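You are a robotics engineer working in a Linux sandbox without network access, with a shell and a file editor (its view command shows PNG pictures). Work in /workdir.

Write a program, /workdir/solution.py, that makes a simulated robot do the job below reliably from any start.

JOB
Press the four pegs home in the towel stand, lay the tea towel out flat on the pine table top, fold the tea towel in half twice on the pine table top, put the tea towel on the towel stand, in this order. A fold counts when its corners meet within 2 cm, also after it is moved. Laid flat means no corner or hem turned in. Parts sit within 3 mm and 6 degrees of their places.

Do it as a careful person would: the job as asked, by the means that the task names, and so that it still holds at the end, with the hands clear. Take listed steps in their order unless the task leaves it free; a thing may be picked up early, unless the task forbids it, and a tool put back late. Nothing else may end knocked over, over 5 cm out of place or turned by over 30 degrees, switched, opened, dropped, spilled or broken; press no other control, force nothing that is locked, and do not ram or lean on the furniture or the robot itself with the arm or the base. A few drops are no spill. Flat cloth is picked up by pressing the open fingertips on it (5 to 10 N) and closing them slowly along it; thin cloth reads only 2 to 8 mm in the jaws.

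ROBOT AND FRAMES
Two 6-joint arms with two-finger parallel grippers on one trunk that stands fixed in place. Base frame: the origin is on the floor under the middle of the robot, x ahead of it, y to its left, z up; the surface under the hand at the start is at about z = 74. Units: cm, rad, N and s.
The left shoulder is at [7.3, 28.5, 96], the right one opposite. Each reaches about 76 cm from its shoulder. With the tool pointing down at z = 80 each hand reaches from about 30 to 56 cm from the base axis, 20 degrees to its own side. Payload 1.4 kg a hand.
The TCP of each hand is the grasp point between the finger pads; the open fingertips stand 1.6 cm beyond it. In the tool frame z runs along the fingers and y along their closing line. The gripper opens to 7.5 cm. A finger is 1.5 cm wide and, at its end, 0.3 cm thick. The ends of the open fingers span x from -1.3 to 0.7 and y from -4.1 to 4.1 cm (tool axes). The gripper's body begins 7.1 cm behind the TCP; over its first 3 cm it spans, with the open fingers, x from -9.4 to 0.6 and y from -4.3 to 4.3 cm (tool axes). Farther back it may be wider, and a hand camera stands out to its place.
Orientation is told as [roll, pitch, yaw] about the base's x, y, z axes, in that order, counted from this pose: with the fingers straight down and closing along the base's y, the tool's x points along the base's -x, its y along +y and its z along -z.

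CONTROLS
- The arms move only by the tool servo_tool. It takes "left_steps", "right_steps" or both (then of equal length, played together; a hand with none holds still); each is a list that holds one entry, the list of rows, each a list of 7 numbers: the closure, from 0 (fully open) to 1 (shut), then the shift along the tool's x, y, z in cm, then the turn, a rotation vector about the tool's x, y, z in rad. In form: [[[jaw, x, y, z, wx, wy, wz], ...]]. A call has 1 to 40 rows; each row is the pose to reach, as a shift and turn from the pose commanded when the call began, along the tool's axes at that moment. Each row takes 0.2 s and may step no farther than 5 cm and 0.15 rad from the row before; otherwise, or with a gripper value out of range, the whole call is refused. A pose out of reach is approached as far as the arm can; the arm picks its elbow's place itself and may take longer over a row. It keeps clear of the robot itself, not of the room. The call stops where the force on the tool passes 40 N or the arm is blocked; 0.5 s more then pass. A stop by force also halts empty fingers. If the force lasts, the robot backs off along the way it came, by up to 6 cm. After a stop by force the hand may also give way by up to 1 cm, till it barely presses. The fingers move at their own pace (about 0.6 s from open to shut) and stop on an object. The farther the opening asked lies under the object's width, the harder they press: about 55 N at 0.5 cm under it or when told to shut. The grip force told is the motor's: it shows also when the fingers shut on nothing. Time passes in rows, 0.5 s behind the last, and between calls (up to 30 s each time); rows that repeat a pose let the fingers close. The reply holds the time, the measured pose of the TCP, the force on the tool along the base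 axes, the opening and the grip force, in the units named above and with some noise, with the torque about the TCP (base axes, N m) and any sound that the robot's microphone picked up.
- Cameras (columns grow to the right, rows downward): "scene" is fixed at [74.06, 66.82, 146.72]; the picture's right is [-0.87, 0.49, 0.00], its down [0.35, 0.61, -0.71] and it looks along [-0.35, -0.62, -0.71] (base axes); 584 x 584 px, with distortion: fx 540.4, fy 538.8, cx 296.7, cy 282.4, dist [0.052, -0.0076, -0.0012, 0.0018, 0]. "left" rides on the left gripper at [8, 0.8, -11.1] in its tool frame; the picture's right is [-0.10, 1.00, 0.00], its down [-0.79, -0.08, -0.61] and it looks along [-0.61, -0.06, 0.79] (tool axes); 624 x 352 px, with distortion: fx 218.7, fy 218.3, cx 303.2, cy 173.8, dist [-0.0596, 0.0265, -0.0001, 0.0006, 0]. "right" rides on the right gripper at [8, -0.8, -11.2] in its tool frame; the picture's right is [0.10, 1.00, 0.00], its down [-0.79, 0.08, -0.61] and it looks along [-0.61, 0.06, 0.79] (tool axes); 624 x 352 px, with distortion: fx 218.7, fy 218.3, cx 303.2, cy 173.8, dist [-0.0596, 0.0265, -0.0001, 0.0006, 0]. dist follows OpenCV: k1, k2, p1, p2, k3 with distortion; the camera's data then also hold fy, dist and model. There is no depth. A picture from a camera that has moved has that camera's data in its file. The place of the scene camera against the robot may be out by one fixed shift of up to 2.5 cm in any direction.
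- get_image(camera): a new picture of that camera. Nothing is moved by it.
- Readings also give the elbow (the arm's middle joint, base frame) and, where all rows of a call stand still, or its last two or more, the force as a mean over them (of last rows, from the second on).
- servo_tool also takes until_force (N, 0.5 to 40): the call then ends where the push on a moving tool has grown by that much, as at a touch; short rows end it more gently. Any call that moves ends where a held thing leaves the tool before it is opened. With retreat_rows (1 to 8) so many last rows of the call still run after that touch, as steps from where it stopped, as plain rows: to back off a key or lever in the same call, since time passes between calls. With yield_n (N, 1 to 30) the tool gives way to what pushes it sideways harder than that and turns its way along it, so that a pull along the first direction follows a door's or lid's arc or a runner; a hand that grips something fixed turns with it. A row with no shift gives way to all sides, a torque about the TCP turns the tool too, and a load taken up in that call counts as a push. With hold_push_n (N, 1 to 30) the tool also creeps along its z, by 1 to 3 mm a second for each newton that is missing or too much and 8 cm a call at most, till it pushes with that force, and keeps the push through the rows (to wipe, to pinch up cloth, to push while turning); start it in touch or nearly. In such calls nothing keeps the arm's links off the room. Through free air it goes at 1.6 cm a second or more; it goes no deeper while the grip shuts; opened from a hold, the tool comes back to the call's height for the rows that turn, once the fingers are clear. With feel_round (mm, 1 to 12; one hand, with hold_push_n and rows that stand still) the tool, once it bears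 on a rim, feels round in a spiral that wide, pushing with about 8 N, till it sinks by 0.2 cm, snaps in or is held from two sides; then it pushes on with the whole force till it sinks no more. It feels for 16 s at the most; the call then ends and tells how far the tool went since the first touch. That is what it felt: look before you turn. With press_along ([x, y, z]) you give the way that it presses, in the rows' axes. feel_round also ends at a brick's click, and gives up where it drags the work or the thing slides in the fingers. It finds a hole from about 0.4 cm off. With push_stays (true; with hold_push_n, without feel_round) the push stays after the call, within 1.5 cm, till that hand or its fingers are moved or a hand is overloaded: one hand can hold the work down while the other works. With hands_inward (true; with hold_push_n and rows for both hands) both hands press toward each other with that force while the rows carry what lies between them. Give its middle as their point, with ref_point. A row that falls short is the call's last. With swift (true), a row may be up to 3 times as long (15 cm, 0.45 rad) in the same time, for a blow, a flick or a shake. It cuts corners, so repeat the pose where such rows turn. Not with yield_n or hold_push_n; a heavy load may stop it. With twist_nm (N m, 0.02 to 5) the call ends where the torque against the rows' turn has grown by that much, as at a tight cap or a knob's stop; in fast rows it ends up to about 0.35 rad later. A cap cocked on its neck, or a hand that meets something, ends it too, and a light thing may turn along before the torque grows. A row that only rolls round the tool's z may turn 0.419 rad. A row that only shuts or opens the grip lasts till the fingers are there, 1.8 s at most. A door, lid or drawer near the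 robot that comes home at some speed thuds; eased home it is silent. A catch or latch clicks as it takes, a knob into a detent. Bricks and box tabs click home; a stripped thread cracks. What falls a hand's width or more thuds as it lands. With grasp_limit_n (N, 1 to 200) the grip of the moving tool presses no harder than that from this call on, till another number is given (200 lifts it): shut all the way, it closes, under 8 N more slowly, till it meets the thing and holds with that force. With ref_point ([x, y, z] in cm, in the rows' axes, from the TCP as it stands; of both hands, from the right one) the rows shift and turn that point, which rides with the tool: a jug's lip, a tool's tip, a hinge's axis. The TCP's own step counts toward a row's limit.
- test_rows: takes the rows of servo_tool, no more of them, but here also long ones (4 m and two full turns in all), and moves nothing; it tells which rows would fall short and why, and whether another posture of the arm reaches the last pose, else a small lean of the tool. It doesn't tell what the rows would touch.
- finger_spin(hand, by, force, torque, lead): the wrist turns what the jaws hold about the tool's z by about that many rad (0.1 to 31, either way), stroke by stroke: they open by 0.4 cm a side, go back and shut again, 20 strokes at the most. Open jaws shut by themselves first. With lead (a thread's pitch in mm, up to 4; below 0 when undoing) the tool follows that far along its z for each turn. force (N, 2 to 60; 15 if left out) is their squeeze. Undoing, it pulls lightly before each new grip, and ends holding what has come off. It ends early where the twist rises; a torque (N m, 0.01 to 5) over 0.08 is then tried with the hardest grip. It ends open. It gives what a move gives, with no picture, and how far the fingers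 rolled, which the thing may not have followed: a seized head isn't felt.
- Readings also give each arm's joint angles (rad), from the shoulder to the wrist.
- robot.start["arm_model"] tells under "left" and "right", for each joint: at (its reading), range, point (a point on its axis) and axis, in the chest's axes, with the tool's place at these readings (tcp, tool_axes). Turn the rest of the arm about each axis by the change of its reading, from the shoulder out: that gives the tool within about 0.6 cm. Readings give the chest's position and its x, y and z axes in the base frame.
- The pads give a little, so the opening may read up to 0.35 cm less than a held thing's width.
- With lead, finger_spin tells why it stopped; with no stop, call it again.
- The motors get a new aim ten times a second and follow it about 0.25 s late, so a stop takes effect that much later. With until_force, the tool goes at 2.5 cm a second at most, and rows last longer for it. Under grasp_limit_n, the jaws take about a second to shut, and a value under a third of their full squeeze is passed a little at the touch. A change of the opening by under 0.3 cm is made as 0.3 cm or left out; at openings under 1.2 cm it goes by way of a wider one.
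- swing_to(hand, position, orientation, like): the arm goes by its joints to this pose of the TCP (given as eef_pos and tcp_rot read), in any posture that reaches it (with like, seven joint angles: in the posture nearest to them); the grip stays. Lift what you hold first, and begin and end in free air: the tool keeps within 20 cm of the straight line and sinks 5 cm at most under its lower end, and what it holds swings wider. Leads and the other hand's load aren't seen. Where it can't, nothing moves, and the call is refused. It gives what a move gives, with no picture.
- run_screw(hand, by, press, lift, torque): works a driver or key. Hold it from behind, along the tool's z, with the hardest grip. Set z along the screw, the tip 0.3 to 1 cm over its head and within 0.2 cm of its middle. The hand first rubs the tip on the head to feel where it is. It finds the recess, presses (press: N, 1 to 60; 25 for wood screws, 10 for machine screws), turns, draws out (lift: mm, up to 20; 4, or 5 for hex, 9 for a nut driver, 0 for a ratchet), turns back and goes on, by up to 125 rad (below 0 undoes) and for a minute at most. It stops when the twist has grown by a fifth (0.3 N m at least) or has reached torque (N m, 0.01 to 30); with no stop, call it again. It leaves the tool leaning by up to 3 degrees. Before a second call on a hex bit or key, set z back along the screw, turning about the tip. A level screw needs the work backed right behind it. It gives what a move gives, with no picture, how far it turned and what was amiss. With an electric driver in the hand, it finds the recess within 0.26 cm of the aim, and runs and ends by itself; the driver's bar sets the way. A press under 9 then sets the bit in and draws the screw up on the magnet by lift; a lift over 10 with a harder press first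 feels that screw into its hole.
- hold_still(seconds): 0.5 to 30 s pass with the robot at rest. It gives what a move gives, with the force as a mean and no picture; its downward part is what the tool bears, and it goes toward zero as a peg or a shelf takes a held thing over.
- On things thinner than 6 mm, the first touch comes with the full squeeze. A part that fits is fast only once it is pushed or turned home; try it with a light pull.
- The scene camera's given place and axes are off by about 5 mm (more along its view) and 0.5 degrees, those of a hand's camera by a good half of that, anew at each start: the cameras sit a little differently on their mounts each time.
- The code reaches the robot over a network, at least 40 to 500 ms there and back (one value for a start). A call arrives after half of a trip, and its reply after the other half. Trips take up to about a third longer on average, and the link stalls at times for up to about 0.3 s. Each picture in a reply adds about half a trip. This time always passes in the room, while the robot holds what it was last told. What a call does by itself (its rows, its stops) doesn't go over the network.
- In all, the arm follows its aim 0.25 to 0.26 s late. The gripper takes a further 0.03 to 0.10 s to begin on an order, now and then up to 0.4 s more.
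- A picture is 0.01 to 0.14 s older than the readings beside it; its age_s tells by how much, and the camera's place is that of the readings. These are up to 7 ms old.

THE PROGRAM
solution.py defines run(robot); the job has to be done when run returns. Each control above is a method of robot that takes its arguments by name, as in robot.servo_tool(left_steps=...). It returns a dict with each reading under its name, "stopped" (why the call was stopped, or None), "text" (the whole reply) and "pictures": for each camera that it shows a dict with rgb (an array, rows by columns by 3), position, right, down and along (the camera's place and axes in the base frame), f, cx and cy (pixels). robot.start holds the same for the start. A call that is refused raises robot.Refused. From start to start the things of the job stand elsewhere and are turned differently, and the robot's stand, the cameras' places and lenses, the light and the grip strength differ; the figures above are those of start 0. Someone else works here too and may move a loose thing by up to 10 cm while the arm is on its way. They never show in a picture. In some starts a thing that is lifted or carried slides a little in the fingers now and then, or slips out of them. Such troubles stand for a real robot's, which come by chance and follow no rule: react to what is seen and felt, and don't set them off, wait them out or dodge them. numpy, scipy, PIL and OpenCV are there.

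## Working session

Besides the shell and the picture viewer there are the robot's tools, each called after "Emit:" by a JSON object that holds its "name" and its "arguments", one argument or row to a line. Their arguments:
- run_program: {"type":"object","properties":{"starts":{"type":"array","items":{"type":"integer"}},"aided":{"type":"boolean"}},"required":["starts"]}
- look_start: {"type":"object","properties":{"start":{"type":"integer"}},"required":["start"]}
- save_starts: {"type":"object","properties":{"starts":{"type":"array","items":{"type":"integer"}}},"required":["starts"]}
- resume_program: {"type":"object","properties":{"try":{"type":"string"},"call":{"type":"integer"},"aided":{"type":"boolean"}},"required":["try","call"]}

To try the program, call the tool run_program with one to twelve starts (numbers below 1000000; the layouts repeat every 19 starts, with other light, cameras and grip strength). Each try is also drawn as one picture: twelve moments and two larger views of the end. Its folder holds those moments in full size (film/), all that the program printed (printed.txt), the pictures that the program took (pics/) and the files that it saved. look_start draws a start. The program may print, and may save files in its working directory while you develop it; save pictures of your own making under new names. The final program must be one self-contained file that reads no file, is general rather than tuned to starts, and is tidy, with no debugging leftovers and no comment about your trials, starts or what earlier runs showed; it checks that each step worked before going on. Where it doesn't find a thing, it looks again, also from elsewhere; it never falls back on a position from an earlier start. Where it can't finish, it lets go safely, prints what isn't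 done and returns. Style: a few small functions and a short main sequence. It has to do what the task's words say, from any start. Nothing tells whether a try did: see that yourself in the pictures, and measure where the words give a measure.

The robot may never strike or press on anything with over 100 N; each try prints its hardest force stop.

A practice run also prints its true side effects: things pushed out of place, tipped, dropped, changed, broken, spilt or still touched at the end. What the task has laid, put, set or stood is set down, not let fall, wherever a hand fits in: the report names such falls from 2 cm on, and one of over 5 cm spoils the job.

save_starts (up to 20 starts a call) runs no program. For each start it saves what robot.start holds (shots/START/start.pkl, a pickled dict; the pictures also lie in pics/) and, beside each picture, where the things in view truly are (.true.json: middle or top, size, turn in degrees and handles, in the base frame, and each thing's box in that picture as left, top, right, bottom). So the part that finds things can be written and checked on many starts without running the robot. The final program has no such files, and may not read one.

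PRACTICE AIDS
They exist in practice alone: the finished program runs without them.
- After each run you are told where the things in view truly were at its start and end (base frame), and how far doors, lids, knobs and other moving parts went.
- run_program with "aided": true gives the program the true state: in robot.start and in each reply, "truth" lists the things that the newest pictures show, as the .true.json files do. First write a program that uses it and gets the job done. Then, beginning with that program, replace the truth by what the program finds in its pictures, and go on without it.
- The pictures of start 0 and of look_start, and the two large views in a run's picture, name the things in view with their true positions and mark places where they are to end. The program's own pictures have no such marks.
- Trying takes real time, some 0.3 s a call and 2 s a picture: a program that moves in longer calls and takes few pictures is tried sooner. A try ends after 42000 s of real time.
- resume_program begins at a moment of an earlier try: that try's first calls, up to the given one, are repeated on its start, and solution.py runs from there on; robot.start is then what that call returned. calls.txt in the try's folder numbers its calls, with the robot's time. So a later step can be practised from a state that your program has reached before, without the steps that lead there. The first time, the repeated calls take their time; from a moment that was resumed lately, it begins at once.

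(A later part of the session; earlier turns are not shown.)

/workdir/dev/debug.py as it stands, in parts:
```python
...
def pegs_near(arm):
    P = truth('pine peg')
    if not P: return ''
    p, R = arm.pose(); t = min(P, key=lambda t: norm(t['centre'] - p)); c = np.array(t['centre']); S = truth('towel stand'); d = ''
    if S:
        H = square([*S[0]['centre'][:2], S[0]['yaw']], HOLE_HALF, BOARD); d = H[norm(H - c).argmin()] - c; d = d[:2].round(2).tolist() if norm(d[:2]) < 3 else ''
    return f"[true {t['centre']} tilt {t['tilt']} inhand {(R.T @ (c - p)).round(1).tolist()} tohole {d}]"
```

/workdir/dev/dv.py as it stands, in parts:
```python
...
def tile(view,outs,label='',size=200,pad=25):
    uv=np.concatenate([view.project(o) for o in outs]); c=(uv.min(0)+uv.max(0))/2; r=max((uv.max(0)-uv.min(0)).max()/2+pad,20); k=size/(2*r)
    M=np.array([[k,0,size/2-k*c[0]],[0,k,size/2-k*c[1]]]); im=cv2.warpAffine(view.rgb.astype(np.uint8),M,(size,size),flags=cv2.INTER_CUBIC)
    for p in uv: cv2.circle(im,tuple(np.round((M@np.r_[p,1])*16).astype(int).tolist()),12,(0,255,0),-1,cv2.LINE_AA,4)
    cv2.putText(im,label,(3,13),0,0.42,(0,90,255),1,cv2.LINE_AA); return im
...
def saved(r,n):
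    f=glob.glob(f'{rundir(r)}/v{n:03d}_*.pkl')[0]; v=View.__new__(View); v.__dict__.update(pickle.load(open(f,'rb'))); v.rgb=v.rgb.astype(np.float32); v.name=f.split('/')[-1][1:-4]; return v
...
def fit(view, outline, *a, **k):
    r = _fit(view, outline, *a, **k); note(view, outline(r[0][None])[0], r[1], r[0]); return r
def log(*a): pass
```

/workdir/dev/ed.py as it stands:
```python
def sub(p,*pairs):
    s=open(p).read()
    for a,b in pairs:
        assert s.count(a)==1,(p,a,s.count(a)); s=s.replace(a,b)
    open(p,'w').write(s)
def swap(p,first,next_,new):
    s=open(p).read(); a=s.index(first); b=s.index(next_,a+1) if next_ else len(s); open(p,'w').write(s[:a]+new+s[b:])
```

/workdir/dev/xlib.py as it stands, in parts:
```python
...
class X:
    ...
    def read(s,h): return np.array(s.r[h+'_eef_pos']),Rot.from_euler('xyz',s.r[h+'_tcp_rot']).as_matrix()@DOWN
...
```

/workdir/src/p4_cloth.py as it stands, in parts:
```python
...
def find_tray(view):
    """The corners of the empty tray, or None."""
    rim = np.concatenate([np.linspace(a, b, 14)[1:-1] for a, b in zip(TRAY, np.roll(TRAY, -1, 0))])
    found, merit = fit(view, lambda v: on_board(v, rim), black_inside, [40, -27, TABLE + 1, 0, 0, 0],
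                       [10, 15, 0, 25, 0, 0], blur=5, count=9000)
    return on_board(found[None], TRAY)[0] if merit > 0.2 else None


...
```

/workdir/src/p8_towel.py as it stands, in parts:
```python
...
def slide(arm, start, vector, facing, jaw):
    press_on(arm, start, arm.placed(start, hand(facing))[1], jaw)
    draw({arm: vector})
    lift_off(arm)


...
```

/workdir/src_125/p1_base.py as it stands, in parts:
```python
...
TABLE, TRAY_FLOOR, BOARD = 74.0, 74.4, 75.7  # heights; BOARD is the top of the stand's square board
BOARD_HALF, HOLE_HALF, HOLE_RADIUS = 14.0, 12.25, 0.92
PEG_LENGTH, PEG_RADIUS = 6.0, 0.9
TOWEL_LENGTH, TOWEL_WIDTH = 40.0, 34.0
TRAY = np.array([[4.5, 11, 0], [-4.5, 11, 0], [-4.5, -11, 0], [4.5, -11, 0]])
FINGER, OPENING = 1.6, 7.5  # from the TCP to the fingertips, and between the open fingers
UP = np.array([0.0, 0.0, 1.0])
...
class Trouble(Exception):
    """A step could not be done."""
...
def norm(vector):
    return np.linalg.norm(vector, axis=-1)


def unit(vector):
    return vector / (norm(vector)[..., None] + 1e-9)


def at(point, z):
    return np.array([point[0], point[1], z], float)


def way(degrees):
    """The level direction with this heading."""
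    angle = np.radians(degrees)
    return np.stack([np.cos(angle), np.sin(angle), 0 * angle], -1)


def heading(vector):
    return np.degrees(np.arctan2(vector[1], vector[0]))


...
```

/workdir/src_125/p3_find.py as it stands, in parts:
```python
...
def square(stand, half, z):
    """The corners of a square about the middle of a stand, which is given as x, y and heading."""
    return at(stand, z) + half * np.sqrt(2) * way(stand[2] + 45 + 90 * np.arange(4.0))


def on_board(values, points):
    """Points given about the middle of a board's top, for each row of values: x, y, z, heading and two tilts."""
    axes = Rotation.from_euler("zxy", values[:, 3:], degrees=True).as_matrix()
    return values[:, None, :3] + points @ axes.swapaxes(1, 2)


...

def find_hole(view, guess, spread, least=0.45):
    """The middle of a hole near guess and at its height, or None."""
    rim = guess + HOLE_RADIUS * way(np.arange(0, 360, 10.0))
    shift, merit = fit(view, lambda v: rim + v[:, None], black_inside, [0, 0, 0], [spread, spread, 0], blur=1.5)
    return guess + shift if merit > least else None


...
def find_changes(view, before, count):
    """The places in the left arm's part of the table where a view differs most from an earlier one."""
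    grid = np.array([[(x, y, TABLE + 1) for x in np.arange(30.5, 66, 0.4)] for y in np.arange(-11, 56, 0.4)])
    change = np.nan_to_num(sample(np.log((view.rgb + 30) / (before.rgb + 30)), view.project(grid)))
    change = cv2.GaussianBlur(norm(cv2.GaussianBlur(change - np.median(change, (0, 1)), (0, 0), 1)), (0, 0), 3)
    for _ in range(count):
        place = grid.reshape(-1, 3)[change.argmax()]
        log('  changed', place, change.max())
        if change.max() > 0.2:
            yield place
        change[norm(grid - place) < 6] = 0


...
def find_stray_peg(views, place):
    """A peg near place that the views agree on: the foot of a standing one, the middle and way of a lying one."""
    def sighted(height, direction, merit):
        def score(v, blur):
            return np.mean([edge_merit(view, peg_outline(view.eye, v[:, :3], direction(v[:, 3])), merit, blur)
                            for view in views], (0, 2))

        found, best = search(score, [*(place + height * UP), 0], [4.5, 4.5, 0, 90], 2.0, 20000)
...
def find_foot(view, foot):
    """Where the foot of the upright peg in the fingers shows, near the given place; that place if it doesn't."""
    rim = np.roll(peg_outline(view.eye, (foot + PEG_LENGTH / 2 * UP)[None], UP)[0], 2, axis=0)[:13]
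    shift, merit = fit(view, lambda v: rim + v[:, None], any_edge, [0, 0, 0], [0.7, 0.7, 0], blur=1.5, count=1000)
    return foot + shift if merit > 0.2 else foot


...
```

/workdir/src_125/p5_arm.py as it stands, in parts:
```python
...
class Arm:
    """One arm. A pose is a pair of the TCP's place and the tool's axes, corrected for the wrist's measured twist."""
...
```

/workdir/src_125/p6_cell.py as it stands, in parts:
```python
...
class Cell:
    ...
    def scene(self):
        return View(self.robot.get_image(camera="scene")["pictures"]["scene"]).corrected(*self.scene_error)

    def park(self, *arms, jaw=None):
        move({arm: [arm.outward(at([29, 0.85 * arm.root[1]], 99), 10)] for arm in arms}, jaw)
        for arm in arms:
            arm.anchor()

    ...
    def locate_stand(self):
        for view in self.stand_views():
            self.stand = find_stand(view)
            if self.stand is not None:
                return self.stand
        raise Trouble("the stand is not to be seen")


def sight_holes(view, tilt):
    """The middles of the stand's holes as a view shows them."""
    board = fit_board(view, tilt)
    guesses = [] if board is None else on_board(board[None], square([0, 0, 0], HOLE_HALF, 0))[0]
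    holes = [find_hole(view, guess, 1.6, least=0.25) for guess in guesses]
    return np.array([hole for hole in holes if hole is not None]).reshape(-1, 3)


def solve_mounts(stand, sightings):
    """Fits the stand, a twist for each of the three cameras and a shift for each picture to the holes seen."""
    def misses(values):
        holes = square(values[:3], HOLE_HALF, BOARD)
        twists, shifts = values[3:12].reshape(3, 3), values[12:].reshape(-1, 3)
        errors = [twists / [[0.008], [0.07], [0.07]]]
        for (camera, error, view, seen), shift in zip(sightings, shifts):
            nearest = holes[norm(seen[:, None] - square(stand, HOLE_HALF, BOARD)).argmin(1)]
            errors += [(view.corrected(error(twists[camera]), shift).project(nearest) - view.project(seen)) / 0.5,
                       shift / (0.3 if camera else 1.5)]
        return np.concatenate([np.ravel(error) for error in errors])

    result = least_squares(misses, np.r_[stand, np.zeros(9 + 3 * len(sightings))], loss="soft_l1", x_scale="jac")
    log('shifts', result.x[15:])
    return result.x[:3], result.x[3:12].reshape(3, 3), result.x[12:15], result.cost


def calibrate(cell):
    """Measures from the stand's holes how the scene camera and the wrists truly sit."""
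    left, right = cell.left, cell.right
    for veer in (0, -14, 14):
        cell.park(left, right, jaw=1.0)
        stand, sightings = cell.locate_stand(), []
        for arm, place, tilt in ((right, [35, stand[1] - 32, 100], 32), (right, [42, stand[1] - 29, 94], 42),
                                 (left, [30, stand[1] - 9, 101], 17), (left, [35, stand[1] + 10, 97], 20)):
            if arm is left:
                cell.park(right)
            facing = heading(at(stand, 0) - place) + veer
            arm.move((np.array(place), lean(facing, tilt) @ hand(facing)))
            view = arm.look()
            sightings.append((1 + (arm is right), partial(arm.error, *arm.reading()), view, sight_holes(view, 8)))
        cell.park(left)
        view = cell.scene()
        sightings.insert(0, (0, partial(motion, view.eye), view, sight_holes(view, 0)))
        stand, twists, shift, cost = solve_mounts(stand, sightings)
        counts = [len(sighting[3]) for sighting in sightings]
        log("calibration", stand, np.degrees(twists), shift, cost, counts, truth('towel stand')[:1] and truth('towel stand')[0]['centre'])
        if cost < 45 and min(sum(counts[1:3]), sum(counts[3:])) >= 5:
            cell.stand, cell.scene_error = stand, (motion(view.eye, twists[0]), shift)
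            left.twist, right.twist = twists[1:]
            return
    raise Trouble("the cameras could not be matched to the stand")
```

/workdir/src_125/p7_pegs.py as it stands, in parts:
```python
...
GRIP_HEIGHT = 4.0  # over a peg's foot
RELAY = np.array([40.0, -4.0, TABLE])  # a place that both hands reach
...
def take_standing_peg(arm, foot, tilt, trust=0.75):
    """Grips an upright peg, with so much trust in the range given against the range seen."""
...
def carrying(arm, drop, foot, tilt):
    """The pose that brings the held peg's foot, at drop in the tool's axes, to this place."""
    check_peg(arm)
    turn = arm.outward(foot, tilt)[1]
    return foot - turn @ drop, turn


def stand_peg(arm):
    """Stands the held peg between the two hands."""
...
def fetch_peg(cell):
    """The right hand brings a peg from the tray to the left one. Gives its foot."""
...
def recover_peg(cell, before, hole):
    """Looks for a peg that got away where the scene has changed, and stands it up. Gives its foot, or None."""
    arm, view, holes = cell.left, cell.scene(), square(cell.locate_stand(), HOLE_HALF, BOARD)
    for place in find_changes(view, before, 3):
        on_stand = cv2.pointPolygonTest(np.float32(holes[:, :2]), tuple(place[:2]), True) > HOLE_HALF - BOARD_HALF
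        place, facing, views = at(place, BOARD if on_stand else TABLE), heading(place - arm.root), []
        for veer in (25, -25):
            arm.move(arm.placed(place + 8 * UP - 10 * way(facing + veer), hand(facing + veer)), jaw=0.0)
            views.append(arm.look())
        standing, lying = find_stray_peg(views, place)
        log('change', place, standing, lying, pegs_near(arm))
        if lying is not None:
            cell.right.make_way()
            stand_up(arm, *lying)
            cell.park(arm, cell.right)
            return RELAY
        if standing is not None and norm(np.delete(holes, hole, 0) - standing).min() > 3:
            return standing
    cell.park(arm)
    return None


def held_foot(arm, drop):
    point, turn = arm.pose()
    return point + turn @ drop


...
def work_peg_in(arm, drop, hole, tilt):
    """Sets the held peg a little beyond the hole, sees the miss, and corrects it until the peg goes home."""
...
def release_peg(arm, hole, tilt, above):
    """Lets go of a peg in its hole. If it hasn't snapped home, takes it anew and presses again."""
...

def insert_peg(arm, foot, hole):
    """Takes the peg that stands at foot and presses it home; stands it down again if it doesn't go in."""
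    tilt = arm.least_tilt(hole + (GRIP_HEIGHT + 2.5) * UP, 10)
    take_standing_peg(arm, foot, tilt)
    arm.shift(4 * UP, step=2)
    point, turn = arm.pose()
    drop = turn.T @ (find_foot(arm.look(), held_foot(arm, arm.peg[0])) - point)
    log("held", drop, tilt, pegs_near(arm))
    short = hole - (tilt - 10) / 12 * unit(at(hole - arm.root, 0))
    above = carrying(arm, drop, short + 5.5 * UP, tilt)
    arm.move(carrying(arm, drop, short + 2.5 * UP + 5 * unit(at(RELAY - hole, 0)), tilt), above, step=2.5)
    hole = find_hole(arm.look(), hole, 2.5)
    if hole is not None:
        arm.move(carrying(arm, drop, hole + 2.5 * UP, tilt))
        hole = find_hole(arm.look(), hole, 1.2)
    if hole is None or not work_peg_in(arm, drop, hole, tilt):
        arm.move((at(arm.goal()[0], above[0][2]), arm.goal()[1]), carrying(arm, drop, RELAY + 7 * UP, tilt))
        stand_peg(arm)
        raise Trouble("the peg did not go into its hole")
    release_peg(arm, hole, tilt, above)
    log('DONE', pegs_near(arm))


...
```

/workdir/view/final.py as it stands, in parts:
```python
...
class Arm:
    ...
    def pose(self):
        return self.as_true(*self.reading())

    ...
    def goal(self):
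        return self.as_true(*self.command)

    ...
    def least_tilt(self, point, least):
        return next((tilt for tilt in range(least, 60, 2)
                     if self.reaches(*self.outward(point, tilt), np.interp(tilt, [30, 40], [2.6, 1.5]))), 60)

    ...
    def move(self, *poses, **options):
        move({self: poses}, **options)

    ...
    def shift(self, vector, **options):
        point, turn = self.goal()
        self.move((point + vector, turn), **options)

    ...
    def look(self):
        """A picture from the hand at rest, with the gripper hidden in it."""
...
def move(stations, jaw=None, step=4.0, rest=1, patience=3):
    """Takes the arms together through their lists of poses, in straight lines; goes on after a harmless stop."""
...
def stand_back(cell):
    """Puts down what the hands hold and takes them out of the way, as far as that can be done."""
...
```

View /workdir/view/a.png

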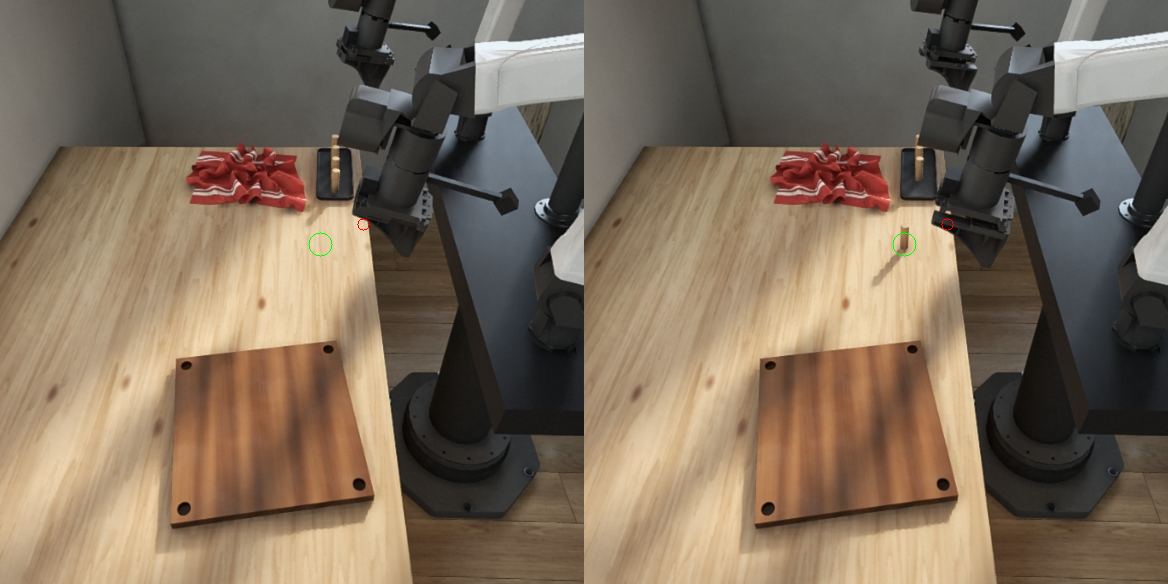

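```bash
cd /workdir; for f in $(grep -l " changed" runs/1[12]*_start*/log.txt); do echo $f | cut -d/ -f2; grep -A3 " changed" $f | grep -v "^--" | sed 's/^ *[0-9.]* c[0-9]* //; s/inhand.*//; s/array//g' | cut -c1-110 | awk '{ if ($2=="hypothesis") printf " h%s=%s", $3, $NF; else if ($2=="changed") printf "   %s %s%s %s", $1,$3,$4,$NF; else if ($2=="change") {sub(/.*true/,"true"); print "  " $0} }'; done 2>/dev/null | head -90; cat dev/debug.py | head -70
```

```text
111_start0
   p16 [43.7,6.2, 0.58 h3.0=0.21 h0.9=0.27  true [42.7, 3.1, 74.9] tilt
   p37 [43.3,-1.8, 0.74 h3.0=0.24 h0.9=0.31  true [42.2, -4.0, 74.9] ti
   p58 [36.1,9.0, 2.18 h3.0=0.21 h0.9=0.37  true [45.7, 20.8, 76.6] 
   p62 [45.7,22.2, 0.79 h3.0=0.44 h0.9=0.87  true [45.7, 20.8, 76.6]
   p83 [38.5,1.8, 0.67 h3.0=0.25 h0.9=0.28  true [37.6, -1.0, 74.9] 
111_start1
   p16 [43.7,1.0, 0.57 h3.0=0.26 h0.9=0.31  true [42.5, 3.6, 74.9] tilt
   p38 [44.1,-5.0, 0.87 h3.0=0.21 h0.9=0.39  true [42.7, -4.1, 74.9] ti
   p59 [50.1,29.0, 0.64 h3.0=0.38 h0.9=0.62  true [49.8, 28.4, 76.6]
   p81 [38.9,-3.8, 0.59 h3.0=0.28 h0.9=0.35  true [37.6, -1.1, 74.9] tilt 90 
111_start82
   p16 [44.9,3.0, 0.63 h3.0=0.19 h0.9=0.3  true [43.0, 4.0, 74.9] tilt 90
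   p37 [44.9,-5.4, 0.32 h3.0=0.24 h0.9=0.33  true [42.3, -4.7, 74.9] ti
   p57 [48.1,29.8, 0.44 h3.0=0.4 h0.9=0.74  true [47.8, 28.7, 76.6]
   p79 [39.3,-2.2, 0.64 h3.0=0.23 h0.9=0.38  true [37.3, -1.2, 74.9]
114_start132
   p13 [40.1,-4.6, 0.55 h3.0=0.59 h0.9=0.26  true [40.2, -4.0, 77.0] tilt 0 
114_start133
   p13 [40.5,-3.4, 0.24 h3.0=0.37 h0.9=0.31  true [40.1, -4.0, 77.0] tilt 0 
114_start134
   p13 [40.1,-4.2, 0.48 h3.0=0.44 h0.9=0.21  true [39.7, -4.1, 77.0] tilt 0 
114_start135
   p13 [40.5,-4.6, 0.49 h3.0=0.55 h0.9=0.24  true [40.3, -4.2, 77.0] tilt 0 
114_start136
   p13 [40.1,-3.8, 0.44 h3.0=0.43 h0.9=0.28  true [39.9, -4.4, 77.0] tilt 0 
   p31 [61.3,27.0, 0.02   p31 [40.9,24.2, 0.02   p31 [46.1,35.0, 0.02   p50 [43.7,26.2, 0.01   p50 [65.7,26.2, 0.01   p50 [59.7,25.8, 0.01   p70 [60.1,23.0, 0.03   p70 [61.7,29.4, 0.02   p70 [30.5,11.0, 0.01   p76 [30.5,11.0, 0.02   p76 [65.7,38.2, 0.01   p76 [40.9,26.2, 0.01   p81 [59.7,25.4, 0.03   p81 [65.7,34.2, 0.02   p81 [65.7,22.6, 0.02   p87 [60.9,23.4, 0.04   p87 [61.7,32.6, 0.02   p87 [65.7,27.4, 0.02114_start137
   p13 [40.5,-4.6, 0.43 h3.0=0.53 h0.9=0.24  true [40.2, -4.5, 77.0] tilt 0 
114_start138
   p19 [40.1,-3.4, 0.48 h3.0=0.39 h0.9=0.26  true [39.8, -3.8, 77.0] tilt 0 
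114_start139
   p13 [40.5,-4.6, 0.5 h3.0=0.56 h0.9=0.24  true [40.4, -3.8, 77.0] tilt 0 
114_start140
   p13 [40.5,-4.2, 0.39 h3.0=0.54 h0.9=0.27  true [40.1, -3.9, 77.0] tilt 0 
114_start141
   p13 [40.5,-5.0, 0.28 h3.0=0.6 h0.9=0.27  true [40.4, -3.8, 77.0] tilt 0 
114_start142
   p13 [40.1,-4.2, 0.46 h3.0=0.58 h0.9=0.28  true [39.7, -4.3, 77.0] tilt 0 
114_start143
   p13 [40.1,-3.8, 0.42 h3.0=0.51 h0.9=0.27  true [39.9, -4.3, 77.0] tilt 0 
119_start145
   p35 [40.5,-4.2, 0.53 h3.0=0.46 h0.9=0.24  true [40.1, -3.3, 77.0] tilt 0 
119_start155
   p48 [41.3,-4.2, 0.35 h3.0=0.41 h0.9=0.24  true [40.6, -4.1, 77.0] tilt 0 
120_start157
   p68 [40.5,-3.8, 0.39 h3.0=0.57 h0.9=0.28  true [40.3, -3.9, 77.0] tilt 0 
125_start211
   p28 [40.5,-4.2, 0.66 h3.0=0.56 h0.9=0.28  true [40.0, -3.9, 77.0] tilt 0 
   p72 [40.1,-3.8, 0.68 h3.0=0.56 h0.9=0.3  true [39.8, -3.8, 77.0] tilt 0 
126_start222
   p23 [40.9,-3.8, 0.43 h3.0=0.49 h0.9=0.28  true [40.2, -4.0, 77.0] tilt 0 
   p55 [40.5,-4.2, 0.43 h3.0=0.49 h0.9=0.28  true [40.0, -4.2, 77.0] tilt 0 
   p81 [40.9,-3.8, 0.42 h3.0=0.47 h0.9=0.28  true [40.2, -4.0, 77.0] tilt 0 
126_start225
   p22 [30.5,-11.0, 2.06 h3.0=0.33 h0.9=0.33  true [40.3, -3.8, 77.0] t
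   p26 [30.5,-11.0, 1.8 h3.0=0.35 h0.9=0.33  true [40.3, -3.8, 77.0] tilt 0 
   p34 [30.5,-11.0, 2.01 h3.0=0.33 h0.9=0.35  true [40.3, -3.8, 77.0] t
   p38 [30.5,-11.0, 2.11 h3.0=0.33 h0.9=0.33  true [40.3, -3.8, 77.0] t


# ---- dev wrapper
import pickle, time, traceback
np.set_printoptions(precision=2, suppress=True, linewidth=200)
DBG = dict(n=0, clock=0, truth=None, fits=[], views=[], calls=0)
LOG = open('log.txt', 'w')
def truth(name):
    return [t for t in DBG['truth'] or [] if t['name'] == name and 'centre' in t]
def log(*a):
    print(f"{DBG['clock']:6.1f} c{DBG['calls']} p{DBG['n']}", *[round(float(x), 2) if isinstance(x, (float, np.floating)) else (x.round(2).tolist() if isinstance(x, np.ndarray) else x) for x in a], file=LOG, flush=True)
def note(view, outline, merit, x):
    DBG['fits'].append((DBG['n'], view.project(outline), float(merit), np.array(x)))
_fit = fit
def fit(view, outline, *a, **k):
    r = _fit(view, outline, *a, **k); note(view, outline(r[0][None])[0], r[1], r[0]); return r
class Spy:
    def __init__(s, robot): s.r = robot; s.start = robot.start; s.Refused = robot.Refused; DBG['truth'] = robot.start.get('truth')
    def __getattr__(s, name):
        def f(**kw):
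            r = getattr(s.r, name)(**kw); DBG['clock'] = r.get('clock', DBG['clock']); DBG['calls'] += 1
            if name == 'get_image': DBG['truth'] = r.get('truth')
            w = [r.get(h + '_gripper_width') for h in ('left', 'right')]; o = DBG.get('w', w); DBG['w'] = [b if a is None else a for a, b in zip(w, o)]
            if any(a is not None and b is not None and 0.05 < b < 0.9 and a < 0.9 and abs(a - b) > 0.025 for a, b in zip(w, o)): log('  width', o, w, r.get('left_finger_force'), r.get('right_finger_force'))
            if r.get('heard') or r.get('stopped'): log('  !!', name, r.get('heard'), r.get('stopped'))
            for k in r:
                if 'out of reach' in k: log('  !!', k, r[k])
            return r
        return f
def _spy_view(f):
    def g(self, *a, **k):
        v = f(self, *a, **k); DBG['n'] += 1
        d = dict(v.__dict__); d['rgb'] = v.rgb.astype(np.uint8); d['truth'] = DBG['truth']; d['clock'] = DBG['clock']
        if isinstance(self, Arm): d['pose'] = self.pose(); d['width'] = self.width(); d['q'] = self.state[self.side + '_joint angles']; d['read'] = self.reading()
        pickle.dump(d, open(f"v{DBG['n']:03d}_{getattr(self, 'side', 'scene')}.pkl", 'wb'))
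        return v
    return g
Arm.look = _spy_view(Arm.look); Cell.scene = _spy_view(Cell.scene)
_run = run
def run(robot):
    t = time.time()
    try:
        (experiment if 'experiment' in globals() else _run)(Spy(robot))
    except Exception:
        log(traceback.format_exc()); print(traceback.format_exc().splitlines()[-1][:150])
    pickle.dump(DBG['fits'], open('fits.pk', 'wb')); print('real s', int(time.time() - t))
def pegs_near(arm):
    P = truth('pine peg')
    if not P: return ''
    p, R = arm.pose(); t = min(P, key=lambda t: norm(t['centre'] - p)); c = np.array(t['centre']); S = truth('towel stand'); d = ''
    if S:
        H = square([*S[0]['centre'][:2], S[0]['yaw']], HOLE_HALF, BOARD); d = H[norm(H - c).argmin()] - c; d = d[:2].round(2).tolist() if norm(d[:2]) < 3 else ''
    return f"[true {t['centre']} tilt {t['tilt']} inhand {(R.T @ (c - p)).round(1).tolist()} tohole {d}]"
```

```bash
cd /workdir; cp -r src src_126; cat > /tmp/e.py <<'EOF'
exec(open('dev/ed.py').read())
swap('src/p3_find.py','def on_board','def find_hole','''def laid_out(values, points):
    """Points given about the middle of a level thing, for each row of values: its x, y, z and heading."""
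    return values[:, None, :3] + points @ Rotation.from_rotvec(np.radians(values[:, 3:]) * UP).as_matrix().mT


def board_outline(eye, values):
    """Outlines of the stand's board as seen from eye, for each row of values."""
    out = way(np.repeat(90 * np.arange(4.0), 14))
    rim = BOARD_HALF * out + np.tile(np.linspace(-1, 1, 14), 4)[:, None] * (BOARD_HALF - 0.7) * np.cross(UP, out)
    top = laid_out(values, rim)
    facing = ((eye - top) * (laid_out(values, rim + out) - top)).sum(-1) > 0
    return top - (BOARD - TABLE) * facing[..., None] * UP


def fit_board(view, outline, guess, spread, close):
    """The values whose outline fits the board, searched within spread of guess and then within close; or None."""
    found, _ = fit(view, outline, browner_inside, guess, spread, blur=6, count=9000)
    for blur in (4, 2):
        found, merit = fit(view, outline, browner_inside, found, close, blur)
    return found if merit > 0.4 else None


def find_stand(view):
    """The stand's x, y and heading, or None."""
    found = fit_board(view, partial(board_outline, view.eye), [54, 32, BOARD, 0], [17, 24, 0, 47], [2.5, 2.5, 3, 5])
    return None if found is None else np.r_[view.slide(found[:3], BOARD)[:2], found[3]]


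'''.replace('.mT','.swapaxes(1, 2)'))
swap('src/p6_cell.py','def sight_holes','def solve_mounts','''def sight_holes(view, stand):
    """The middles of the stand's holes as a view shows them whose camera may be turned and shifted a little."""
    def askew(points, v):
        return view.eye + v[:, None, 3:] + (points - view.eye) @ Rotation.from_rotvec(v[:, :3]).as_matrix()

    outline = partial(askew, board_outline(view.eye, np.insert(stand, 2, BOARD)[None])[0])
    error = fit_board(view, outline, np.zeros(6), np.repeat([0.16, 2], 3), np.repeat([0.04, 2], 3))
    guesses = [] if error is None else askew(square(stand, HOLE_HALF, BOARD), error[None])[0]
    holes = [find_hole(view, guess, 1.6, least=0.25) for guess in guesses]
    return np.array([hole for hole in holes if hole is not None]).reshape(-1, 3)


''')
sub('src/p6_cell.py',('sight_holes(view, 8)','sight_holes(view, stand)'),('sight_holes(view, 0)','sight_holes(view, stand)'))
sub('src/p4_cloth.py',('''    found, merit = fit(view, lambda v: on_board(v, rim), black_inside, [40, -27, TABLE + 1, 0, 0, 0],
                       [10, 15, 0, 25, 0, 0], blur=5, count=9000)
    return on_board(found[None], TRAY)[0] if''','''    found, merit = fit(view, lambda v: laid_out(v, rim), black_inside, [40, -27, TABLE + 1, 0], [10, 15, 0, 25],
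                       blur=5, count=9000)
    return laid_out(found[None], TRAY)[0] if'''))
EOF
python3 /tmp/e.py; grep -n "on_board" src/*.py dev/spy.py dev/debug.py; nproc; cat > dev/cal.py <<'EOF'
# cal.py RUN...: redo the calibration from the saved views and compare with the logged one
exec(open('/workdir/dev/dv.py').read())
from multiprocessing import Pool
def one(d):
    r=d.split('/')[-1]; L=[l for l in open(d+'/log.txt') if 'calibration' in l]
    out=[]
    for k,l in enumerate(L):
        V=[saved(r,6*k+n) for n in range(1,7)]; stand=find_stand(V[0]); S=[]; t0=time.time()
        for v in V[1:5]:
            a=Arm.__new__(Arm); a.root=np.array([6.,30 if 'left' in v.name else -30,96])
            S.append((1+('right' in v.name),partial(a.error,*v.read),v,sight_holes(v,stand)))
        S.insert(0,(0,partial(motion,V[5].eye),V[5],sight_holes(V[5],stand)))
        st,tw,sh,cost=solve_mounts(stand,S); old=[float(x) for x in re.findall(r'-?[\d.]+',l.split('calibration')[1])]
        out.append((r,k,[len(s[3]) for s in S],[int(x) for x in old[16:21]],round(cost,1),old[15],np.abs(np.degrees(tw[1:]).ravel()-old[6:12]).max().round(2),np.abs(np.degrees(tw[1:])).max().round(1),round(time.time()-t0,1)))
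    return out
ds=[d for run in sys.argv[1:] for d in sorted(glob.glob(f'/workdir/runs/{run}_start*')) if glob.glob(d+'/v006*')]
cv2.setNumThreads(1)
with Pool(8) as p: R=[x for o in p.map(one,ds) for x in o]
print(len(R),'holes new/old',np.mean([x[2] for x in R],0),np.mean([x[3] for x in R],0),'cost',np.median([x[4] for x in R]),np.median([x[5] for x in R]),'time',np.mean([x[8] for x in R]))
for x in R:
    if x[1] or x[4]>20 or min(sum(x[2][1:3]),sum(x[2][3:]))<6 or x[6]>0.4 or x[7]>5: print(*x)
EOF
OMP_NUM_THREADS=1 OPENBLAS_NUM_THREADS=1 timeout 550 python3 dev/cal.py 114 119 120 121 123 124 125 126
```

```text
2
99 holes new/old [4.   3.55 3.83 3.55 3.14] [4.   3.53 3.6  3.55 3.12] cost 5.9 5.87 time 16.232323232323235
114_start132 0 [4, 3, 4, 4, 3] [4, 3, 4, 4, 3] 5.0 5.13 0.01 7.2 19.0
114_start135 0 [4, 3, 4, 4, 3] [4, 3, 4, 4, 3] 6.8 6.86 0.06 6.1 19.7
114_start136 0 [4, 3, 3, 4, 3] [4, 3, 3, 4, 3] 5.5 5.76 0.02 5.5 16.7
114_start138 1 [4, 4, 4, 3, 4] [4, 4, 4, 3, 4] 9.7 9.85 0.02 4.2 17.9
119_start144 0 [4, 4, 4, 3, 3] [4, 4, 2, 3, 3] 5.7 4.36 0.17 5.9 18.9
119_start151 0 [4, 3, 4, 3, 3] [4, 3, 4, 3, 3] 6.4 6.56 0.02 6.7 17.0
119_start153 0 [4, 4, 4, 3, 3] [4, 4, 4, 3, 3] 7.1 7.51 0.05 5.1 19.2
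119_start154 0 [4, 4, 4, 4, 3] [4, 4, 4, 4, 3] 4.9 4.94 0.03 6.4 17.6
119_start155 0 [4, 3, 4, 4, 3] [4, 3, 4, 4, 3] 7.4 7.49 0.01 5.6 16.5
120_start163 0 [4, 4, 4, 3, 3] [4, 4, 3, 3, 3] 5.7 8.37 0.12 6.2 15.2
121_start170 0 [4, 3, 4, 4, 3] [4, 3, 4, 4, 3] 3.7 3.66 0.01 7.2 16.6
121_start173 0 [4, 4, 4, 4, 3] [4, 4, 4, 4, 3] 4.1 3.88 0.01 5.7 15.9
123_start182 0 [4, 4, 4, 3, 3] [4, 4, 3, 3, 3] 5.3 5.05 0.09 6.1 16.5
123_start189 0 [4, 3, 3, 3, 3] [4, 3, 3, 3, 3] 9.4 9.43 0.02 6.3 16.0
124_start192 0 [4, 4, 4, 4, 3] [4, 4, 4, 4, 3] 10.4 9.57 0.03 5.8 15.5
124_start193 0 [4, 3, 4, 4, 3] [4, 3, 4, 4, 3] 6.7 6.71 0.01 5.5 15.5
124_start201 0 [4, 4, 4, 3, 4] [4, 4, 2, 3, 4] 7.0 5.63 0.2 6.3 15.6
125_start208 0 [4, 3, 4, 4, 3] [4, 3, 4, 4, 3] 5.9 5.99 0.01 6.6 17.7
125_start211 0 [4, 4, 4, 4, 3] [4, 4, 4, 4, 3] 6.9 7.16 0.02 5.5 16.3
125_start212 0 [4, 3, 4, 4, 3] [4, 3, 4, 4, 3] 6.1 6.25 0.02 6.5 17.7
126_start220 0 [4, 3, 4, 3, 3] [4, 2, 2, 3, 3] 6.1 4.91 0.3 5.9 16.6
126_start220 1 [4, 3, 3, 4, 3] [4, 2, 2, 4, 3] 6.5 120.37 25.49 6.0 16.8
126_start220 2 [4, 3, 3, 3, 4] [4, 2, 2, 3, 4] 5.9 63.62 0.76 5.9 4.2
126_start227 0 [4, 3, 4, 4, 3] [4, 3, 4, 4, 3] 5.6 5.54 0.03 6.8 3.9
```

```bash
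cd /workdir; cat > /tmp/e.py <<'EOF'
exec(open('dev/ed.py').read())
sub('src/p6_cell.py',('np.repeat([0.16, 2], 3)','np.repeat([0.17, 2], 3)'))
sub('src/p3_find.py',('''    """The places in the left arm's part of the table where a view differs most from an earlier one."""
''','''    """The places in the left arm's part of the table where a view differs from an earlier one as by a peg."""
'''),('if change.max() > 0.2:','if 0.2 < change.max() < 1.3:'),
('''                            for view in views], (0, 2))
''','''                            for view in views], (0, 2)) * (v[:, 0] > NEAREST_PEG)
'''),('np.arange(30.5, 66, 0.4)] for y in np.arange(-11, 56, 0.4)])','np.arange(NEAREST_PEG, 66, 0.4)]\n                     for y in np.arange(-11, 56, 0.4)])'))
sub('src/p1_base.py',('PEG_LENGTH, PEG_RADIUS = 6.0, 0.9\n','PEG_LENGTH, PEG_RADIUS = 6.0, 0.9\nNEAREST_PEG = 31.0  # the least x at which a peg rests on the table\n'))
swap('src/p7_pegs.py','def insert_peg',None,'''def approach_hole(arm, drop, hole, tilt):
    """Carries the held peg towards a hole. Gives the pose above it, and the hole as seen from close by or None."""
    short = hole - (tilt - 10) / 12 * unit(at(hole - arm.root, 0))
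    above = carrying(arm, drop, short + 5.5 * UP, tilt)
    arm.move(carrying(arm, drop, short + 2.5 * UP + 5 * unit(at(RELAY - hole, 0)), tilt), above, step=2.5)
    hole = find_hole(arm.look(), hole, 2.5)
    if hole is None:
        return above, None
    arm.move(carrying(arm, drop, hole + 2.5 * UP, tilt))
    return above, find_hole(arm.look(), hole, 1.2)


def insert_peg(cell, foot, number):
    """Takes the peg at foot and presses it home in a hole, or else stands it down again. Tells whether it is in."""
    arm, hole = cell.left, square(cell.locate_stand(), HOLE_HALF, BOARD)[number]
    tilt = arm.least_tilt(hole + (GRIP_HEIGHT + 2.5) * UP, 10)
    take_standing_peg(arm, foot, tilt)
    arm.shift(4 * UP, step=2)
    point, turn = arm.pose()
    drop = turn.T @ (find_foot(arm.look(), held_foot(arm, arm.peg[0])) - point)
    log("held", drop, tilt, pegs_near(arm))
    above, hole = approach_hole(arm, drop, hole, tilt)
    home = hole is not None and work_peg_in(arm, drop, hole, tilt)
    if home:
        release_peg(arm, hole, tilt, above)
    else:
        arm.move((at(arm.goal()[0], above[0][2]), arm.goal()[1]), carrying(arm, drop, RELAY + 7 * UP, tilt))
        stand_peg(arm)
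    log('DONE' if home else 'RETRY not in', pegs_near(arm))
    cell.park(arm)
    return home


def press_pegs(cell):
    """The right hand brings each peg from the tray to the left one, which fills the farthest hole first."""
    cell.park(cell.left, cell.right, jaw=0.5)
    for hole in np.argsort(-norm(square(cell.stand, HOLE_HALF, BOARD) - RELAY)):
        before = cell.scene()
        for attempt in range(4):
            try:
                foot = recover_peg(cell, before, hole) if attempt else None
                foot = fetch_peg(cell) if foot is None else foot
                if any(insert_peg(cell, place, hole) for place in (foot, RELAY, RELAY)):
                    break
            except Trouble as trouble:
                log('RETRY', trouble)
                print(f"Trying a peg again: {trouble}.")
                stand_back(cell)
        else:
            raise Trouble("a peg could not be brought into its hole")
''')
sub('src/p7_pegs.py',('''            return standing
    cell.park(arm)
''','''            return standing
    cell.park(arm, jaw=0.5)
'''),('find_changes(view, before, 3)','find_changes(view, before, 4)'))
EOF
python3 /tmp/e.py; python3 dev/final.py; cat > /tmp/v.py <<'EOF'
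exec(open('/workdir/dev/dv.py').read())
def log(*a): print(*a)
print(list(find_changes(saved('126_start225',21),saved('126_start225',7),4)))
print(find_stray_peg([saved('126_start225',23),saved('126_start225',24)],np.array([31,-11,74.])))
EOF
python3 /tmp/v.py; grep -h "peck\|press\|RETRY\|held" runs/126_start222/log.txt | sed 's/^ *[0-9.]* c[0-9]* //; s/foot.*land/land/; s/\[true.*tilt/tilt/' | cut -c1-130 | head -75
```

```text
long 207 121 return values[:, None, :3] + points @ Rotation.from_rotvec(n
big find_miss 30
big shake_out 26
1527 lines ['log(']
  changed [ 31. -11.  75.] 1.7751712
  changed [40.2 -3.8 75. ] 0.5914245
  changed [42.6  1.8 75. ] 0.29668647
  changed [40.2 -9.8 75. ] 0.23229028
[array([40.2, -3.8, 75. ]), array([42.6,  1.8, 75. ]), array([40.2, -9.8, 75. ])]
  hypothesis 3.0 [ 31.15 -14.95  77.    90.  ] 0.19577056
  hypothesis 0.9 [ 31.49 -15.5   74.9  -47.37] 0.22227545184781775
(None, (array([ 31.49, -15.5 ,  74.9 ]), array([ 0.68, -0.74, -0.  ])))
p14 held [-0.02, -0.01, 3.57] 10 tilt 1 inhand [-0.5, 0.1, 0.5] tohole ]
p17 peck [-0.7, -1.36, 0.0] land [-0.23, 0.08, -0.27] 1.63 tilt 1 inhand [-1.1, -0.0, 0.4] tohole [-1.85, -0.67]]
p18 peck [-0.48, 1.59, 0.0] land [-0.2, 0.02, -0.28] 1.63 tilt 1 inhand [-1.1, -0.1, 0.4] tohole [-1.15, 0.83]]
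p19 peck [0.1, 0.15, 0.0] land [-0.2, 0.04, -0.29] 1.63 tilt 1 inhand [-1.1, -0.1, 0.4] tohole [-0.95, 0.03]]
p19 press 13 -0.08
p20 peck [0.17, -0.08, 0.0] land [-0.3, -0.01, -0.31] 1.63 tilt 1 inhand [-1.1, -0.1, 0.4] tohole [-0.85, -0.47]]
p20 press 13 -0.05
p21 peck [0.17, -0.03, 0.0] land [-0.24, -0.01, -0.32] 1.63 tilt 1 inhand [-1.1, -0.1, 0.4] tohole [-1.15, -0.27]]
p21 press 13 -0.11
p21 RETRY the peg did not go into its hole
p29 held [-0.01, -0.31, 4.3] 10 tilt 1 inhand [0.9, -0.1, 1.1] tohole ]
p32 peck [-0.39, -0.4, 0.0] land [-0.22, 0.02, -0.21] 1.63 tilt 1 inhand [0.2, -0.1, 1.0] tohole [-0.45, -0.37]]
p33 peck [0.22, -0.07, 0.0] land [-0.22, 0.05, -0.44] 1.63 tilt 1 inhand [0.3, -0.1, 1.1] tohole [-0.05, 0.03]]
p33 press 13 -0.74
p33 press 22 -1.17
p41 held [2.18, 0.02, 3.36] 36 tilt 1 inhand [0.5, 0.1, 0.9] tohole ]
p44 peck [-0.57, -0.86, 0.0] land [-0.25, 0.27, -0.19] 1.66 tilt 1 inhand [-0.1, -0.1, 1.0] tohole [-2.17, -0.35]]
p45 peck [-0.39, 0.1, 0.0] land [-0.22, 0.08, -0.22] 1.66 tilt 1 inhand [-0.0, -0.1, 1.0] tohole [-1.57, 0.75]]
p46 peck [0.2, 0.1, 0.0] land [-0.16, 0.15, -0.24] 1.66 tilt 1 inhand [0.0, -0.1, 0.9] tohole [-1.37, 0.55]]
p47 peck [0.23, 0.12, 0.0] land [-0.3, 0.2, -0.25] 1.66 tilt 1 inhand [-0.0, -0.1, 1.0] tohole [-1.37, 0.45]]
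p48 peck [0.31, 0.11, 0.0] land [-0.25, 0.21, -0.27] 1.66 tilt 1 inhand [-0.1, -0.1, 1.0] tohole [-1.77, 0.35]]
p49 peck [-0.74, -0.42, 0.0] land [-0.24, 0.16, -0.26] 1.66 tilt 1 inhand [-0.0, -0.1, 0.9] tohole [-1.97, 0.35]]
p50 peck [0.32, 0.14, 0.0] land [-0.2, 0.19, -0.29] 1.66 tilt 1 inhand [-0.1, -0.1, 0.9] tohole [-1.77, 0.45]]
p51 peck [0.32, 0.18, 0.0] land [-0.18, 0.16, -0.29] 1.66 tilt 1 inhand [-0.0, -0.1, 0.9] tohole [-1.77, 0.55]]
p52 peck [-0.6, -0.65, 0.0] land [-0.27, 0.1, -0.32] 1.66 tilt 1 inhand [-0.1, -0.1, 0.9] tohole [-2.17, 0.45]]
p53 peck [-0.63, 0.16, 0.0] land [-0.25, 0.08, -0.32] 1.66 tilt 1 inhand [-0.1, -0.1, 0.9] tohole [-1.87, 0.75]]
p53 RETRY the peg did not go into its hole
p61 held [1.34, -0.08, 3.89] 36 tilt 1 inhand [1.2, 0.0, 0.2] tohole ]
p64 peck [-0.31, -0.4, 0.0] land [-0.25, 0.22, -0.24] 1.63 tilt 0 inhand [0.8, -0.1, 0.3] tohole [-0.17, -0.35]]
p65 peck [0.26, 0.03, 0.0] land [-0.28, 0.25, -0.55] 1.63 tilt 0 inhand [0.7, -0.0, 0.3] tohole [0.13, -0.05]]
p65 press 13 -1.1
p73 held [-0.03, -0.0, 3.6] 10 tilt 0 inhand [-0.4, 0.1, 0.5] tohole ]
p76 peck [-0.85, 0.9, 0.0] land [-0.23, 0.09, -0.37] 1.63 tilt 0 inhand [-0.8, 0.2, 0.3] tohole [-1.53, 0.95]]
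p77 peck [0.12, -0.15, 0.0] land [-0.2, -0.01, -0.37] 1.63 tilt 0 inhand [-0.8, 0.2, 0.3] tohole [-0.73, 0.15]]
p77 press 13 -0.04
p78 peck [0.09, -0.12, 0.0] land [-0.24, 0.11, -0.38] 1.63 tilt 0 inhand [-0.8, 0.2, 0.3] tohole [-0.83, 0.15]]
p78 press 13 -0.06
p79 peck [0.1, -0.13, 0.0] land [-0.25, 0.04, -0.38] 1.63 tilt 1 inhand [-0.8, 0.3, 0.3] tohole [-1.03, 0.25]]
p79 press 13 -0.06
p79 RETRY the peg did not go into its hole
p87 held [-0.05, -0.29, 4.28] 10 tilt 1 inhand [0.9, 0.0, 1.1] tohole ]
p90 peck [-0.56, 0.29, 0.0] land [-0.06, 0.0, -0.24] 1.63 tilt 1 inhand [0.6, 0.2, 0.9] tohole [-0.53, 0.25]]
p91 peck [0.23, -0.12, 0.0] land [-0.05, 0.0, -0.44] 1.63 tilt 1 inhand [0.6, 0.2, 0.9] tohole [-0.03, -0.05]]
p91 press 13 -0.71
p91 press 22 -0.8
p91 press 31 -1.44
p100 held [0.86, -0.09, 4.04] 24 tilt 1 inhand [0.4, 0.1, 1.0] tohole ]
p103 peck [-1.4, -0.26, 0.0] land [-0.06, 0.16, -0.17] 1.66 tilt 1 inhand [0.1, 0.1, 0.9] tohole [-1.35, 0.37]]
p104 peck [0.06, 0.8, 0.0] land [-0.06, 0.09, -0.16] 1.66 tilt 1 inhand [0.1, 0.1, 0.9] tohole [0.05, 0.67]]
p105 peck [-0.01, 0.34, 0.0] land [-0.06, 0.13, -0.2] 1.66 tilt 1 inhand [-0.0, 0.1, 0.9] tohole [-0.05, 0.27]]
p106 peck [0.54, -0.28, 0.0] land [-0.11, 0.17, -0.52] 1.66 tilt 1 inhand [0.0, 0.0, 0.9] tohole [0.05, -0.13]]
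p106 press 13 -1.15
```

```bash
cd /workdir; grep "peg seen" runs/126_start222/log.txt | cut -c1-150 | head -4; python3 dev/sh.py 126_start222 12,13,14,17,18,19,29,33,41,46,73,77 200 hand 6
```

```text
  39.9 c28 p10 peg seen 0.19 0.19 5 [true [36.9, -25.0, 77.4] tilt 0 inhand [0.1, 0.1, 5.2] tohole ]
  65.8 c44 p13 peg seen 1.97 -0.41 10 [true [40.3, -4.3, 77.0] tilt 0 inhand [2.1, 0.3, 4.9] tohole ]
 158.0 c104 p28 peg seen 0.64 0.06 10 [true [40.2, -4.0, 77.0] tilt 0 inhand [2.2, 0.5, 4.9] tohole ]
 205.8 c138 p37 peg seen 0.34 0.31 5 [true [37.1, -19.8, 77.4] tilt 0 inhand [0.3, -0.0, 5.3] tohole ]
```

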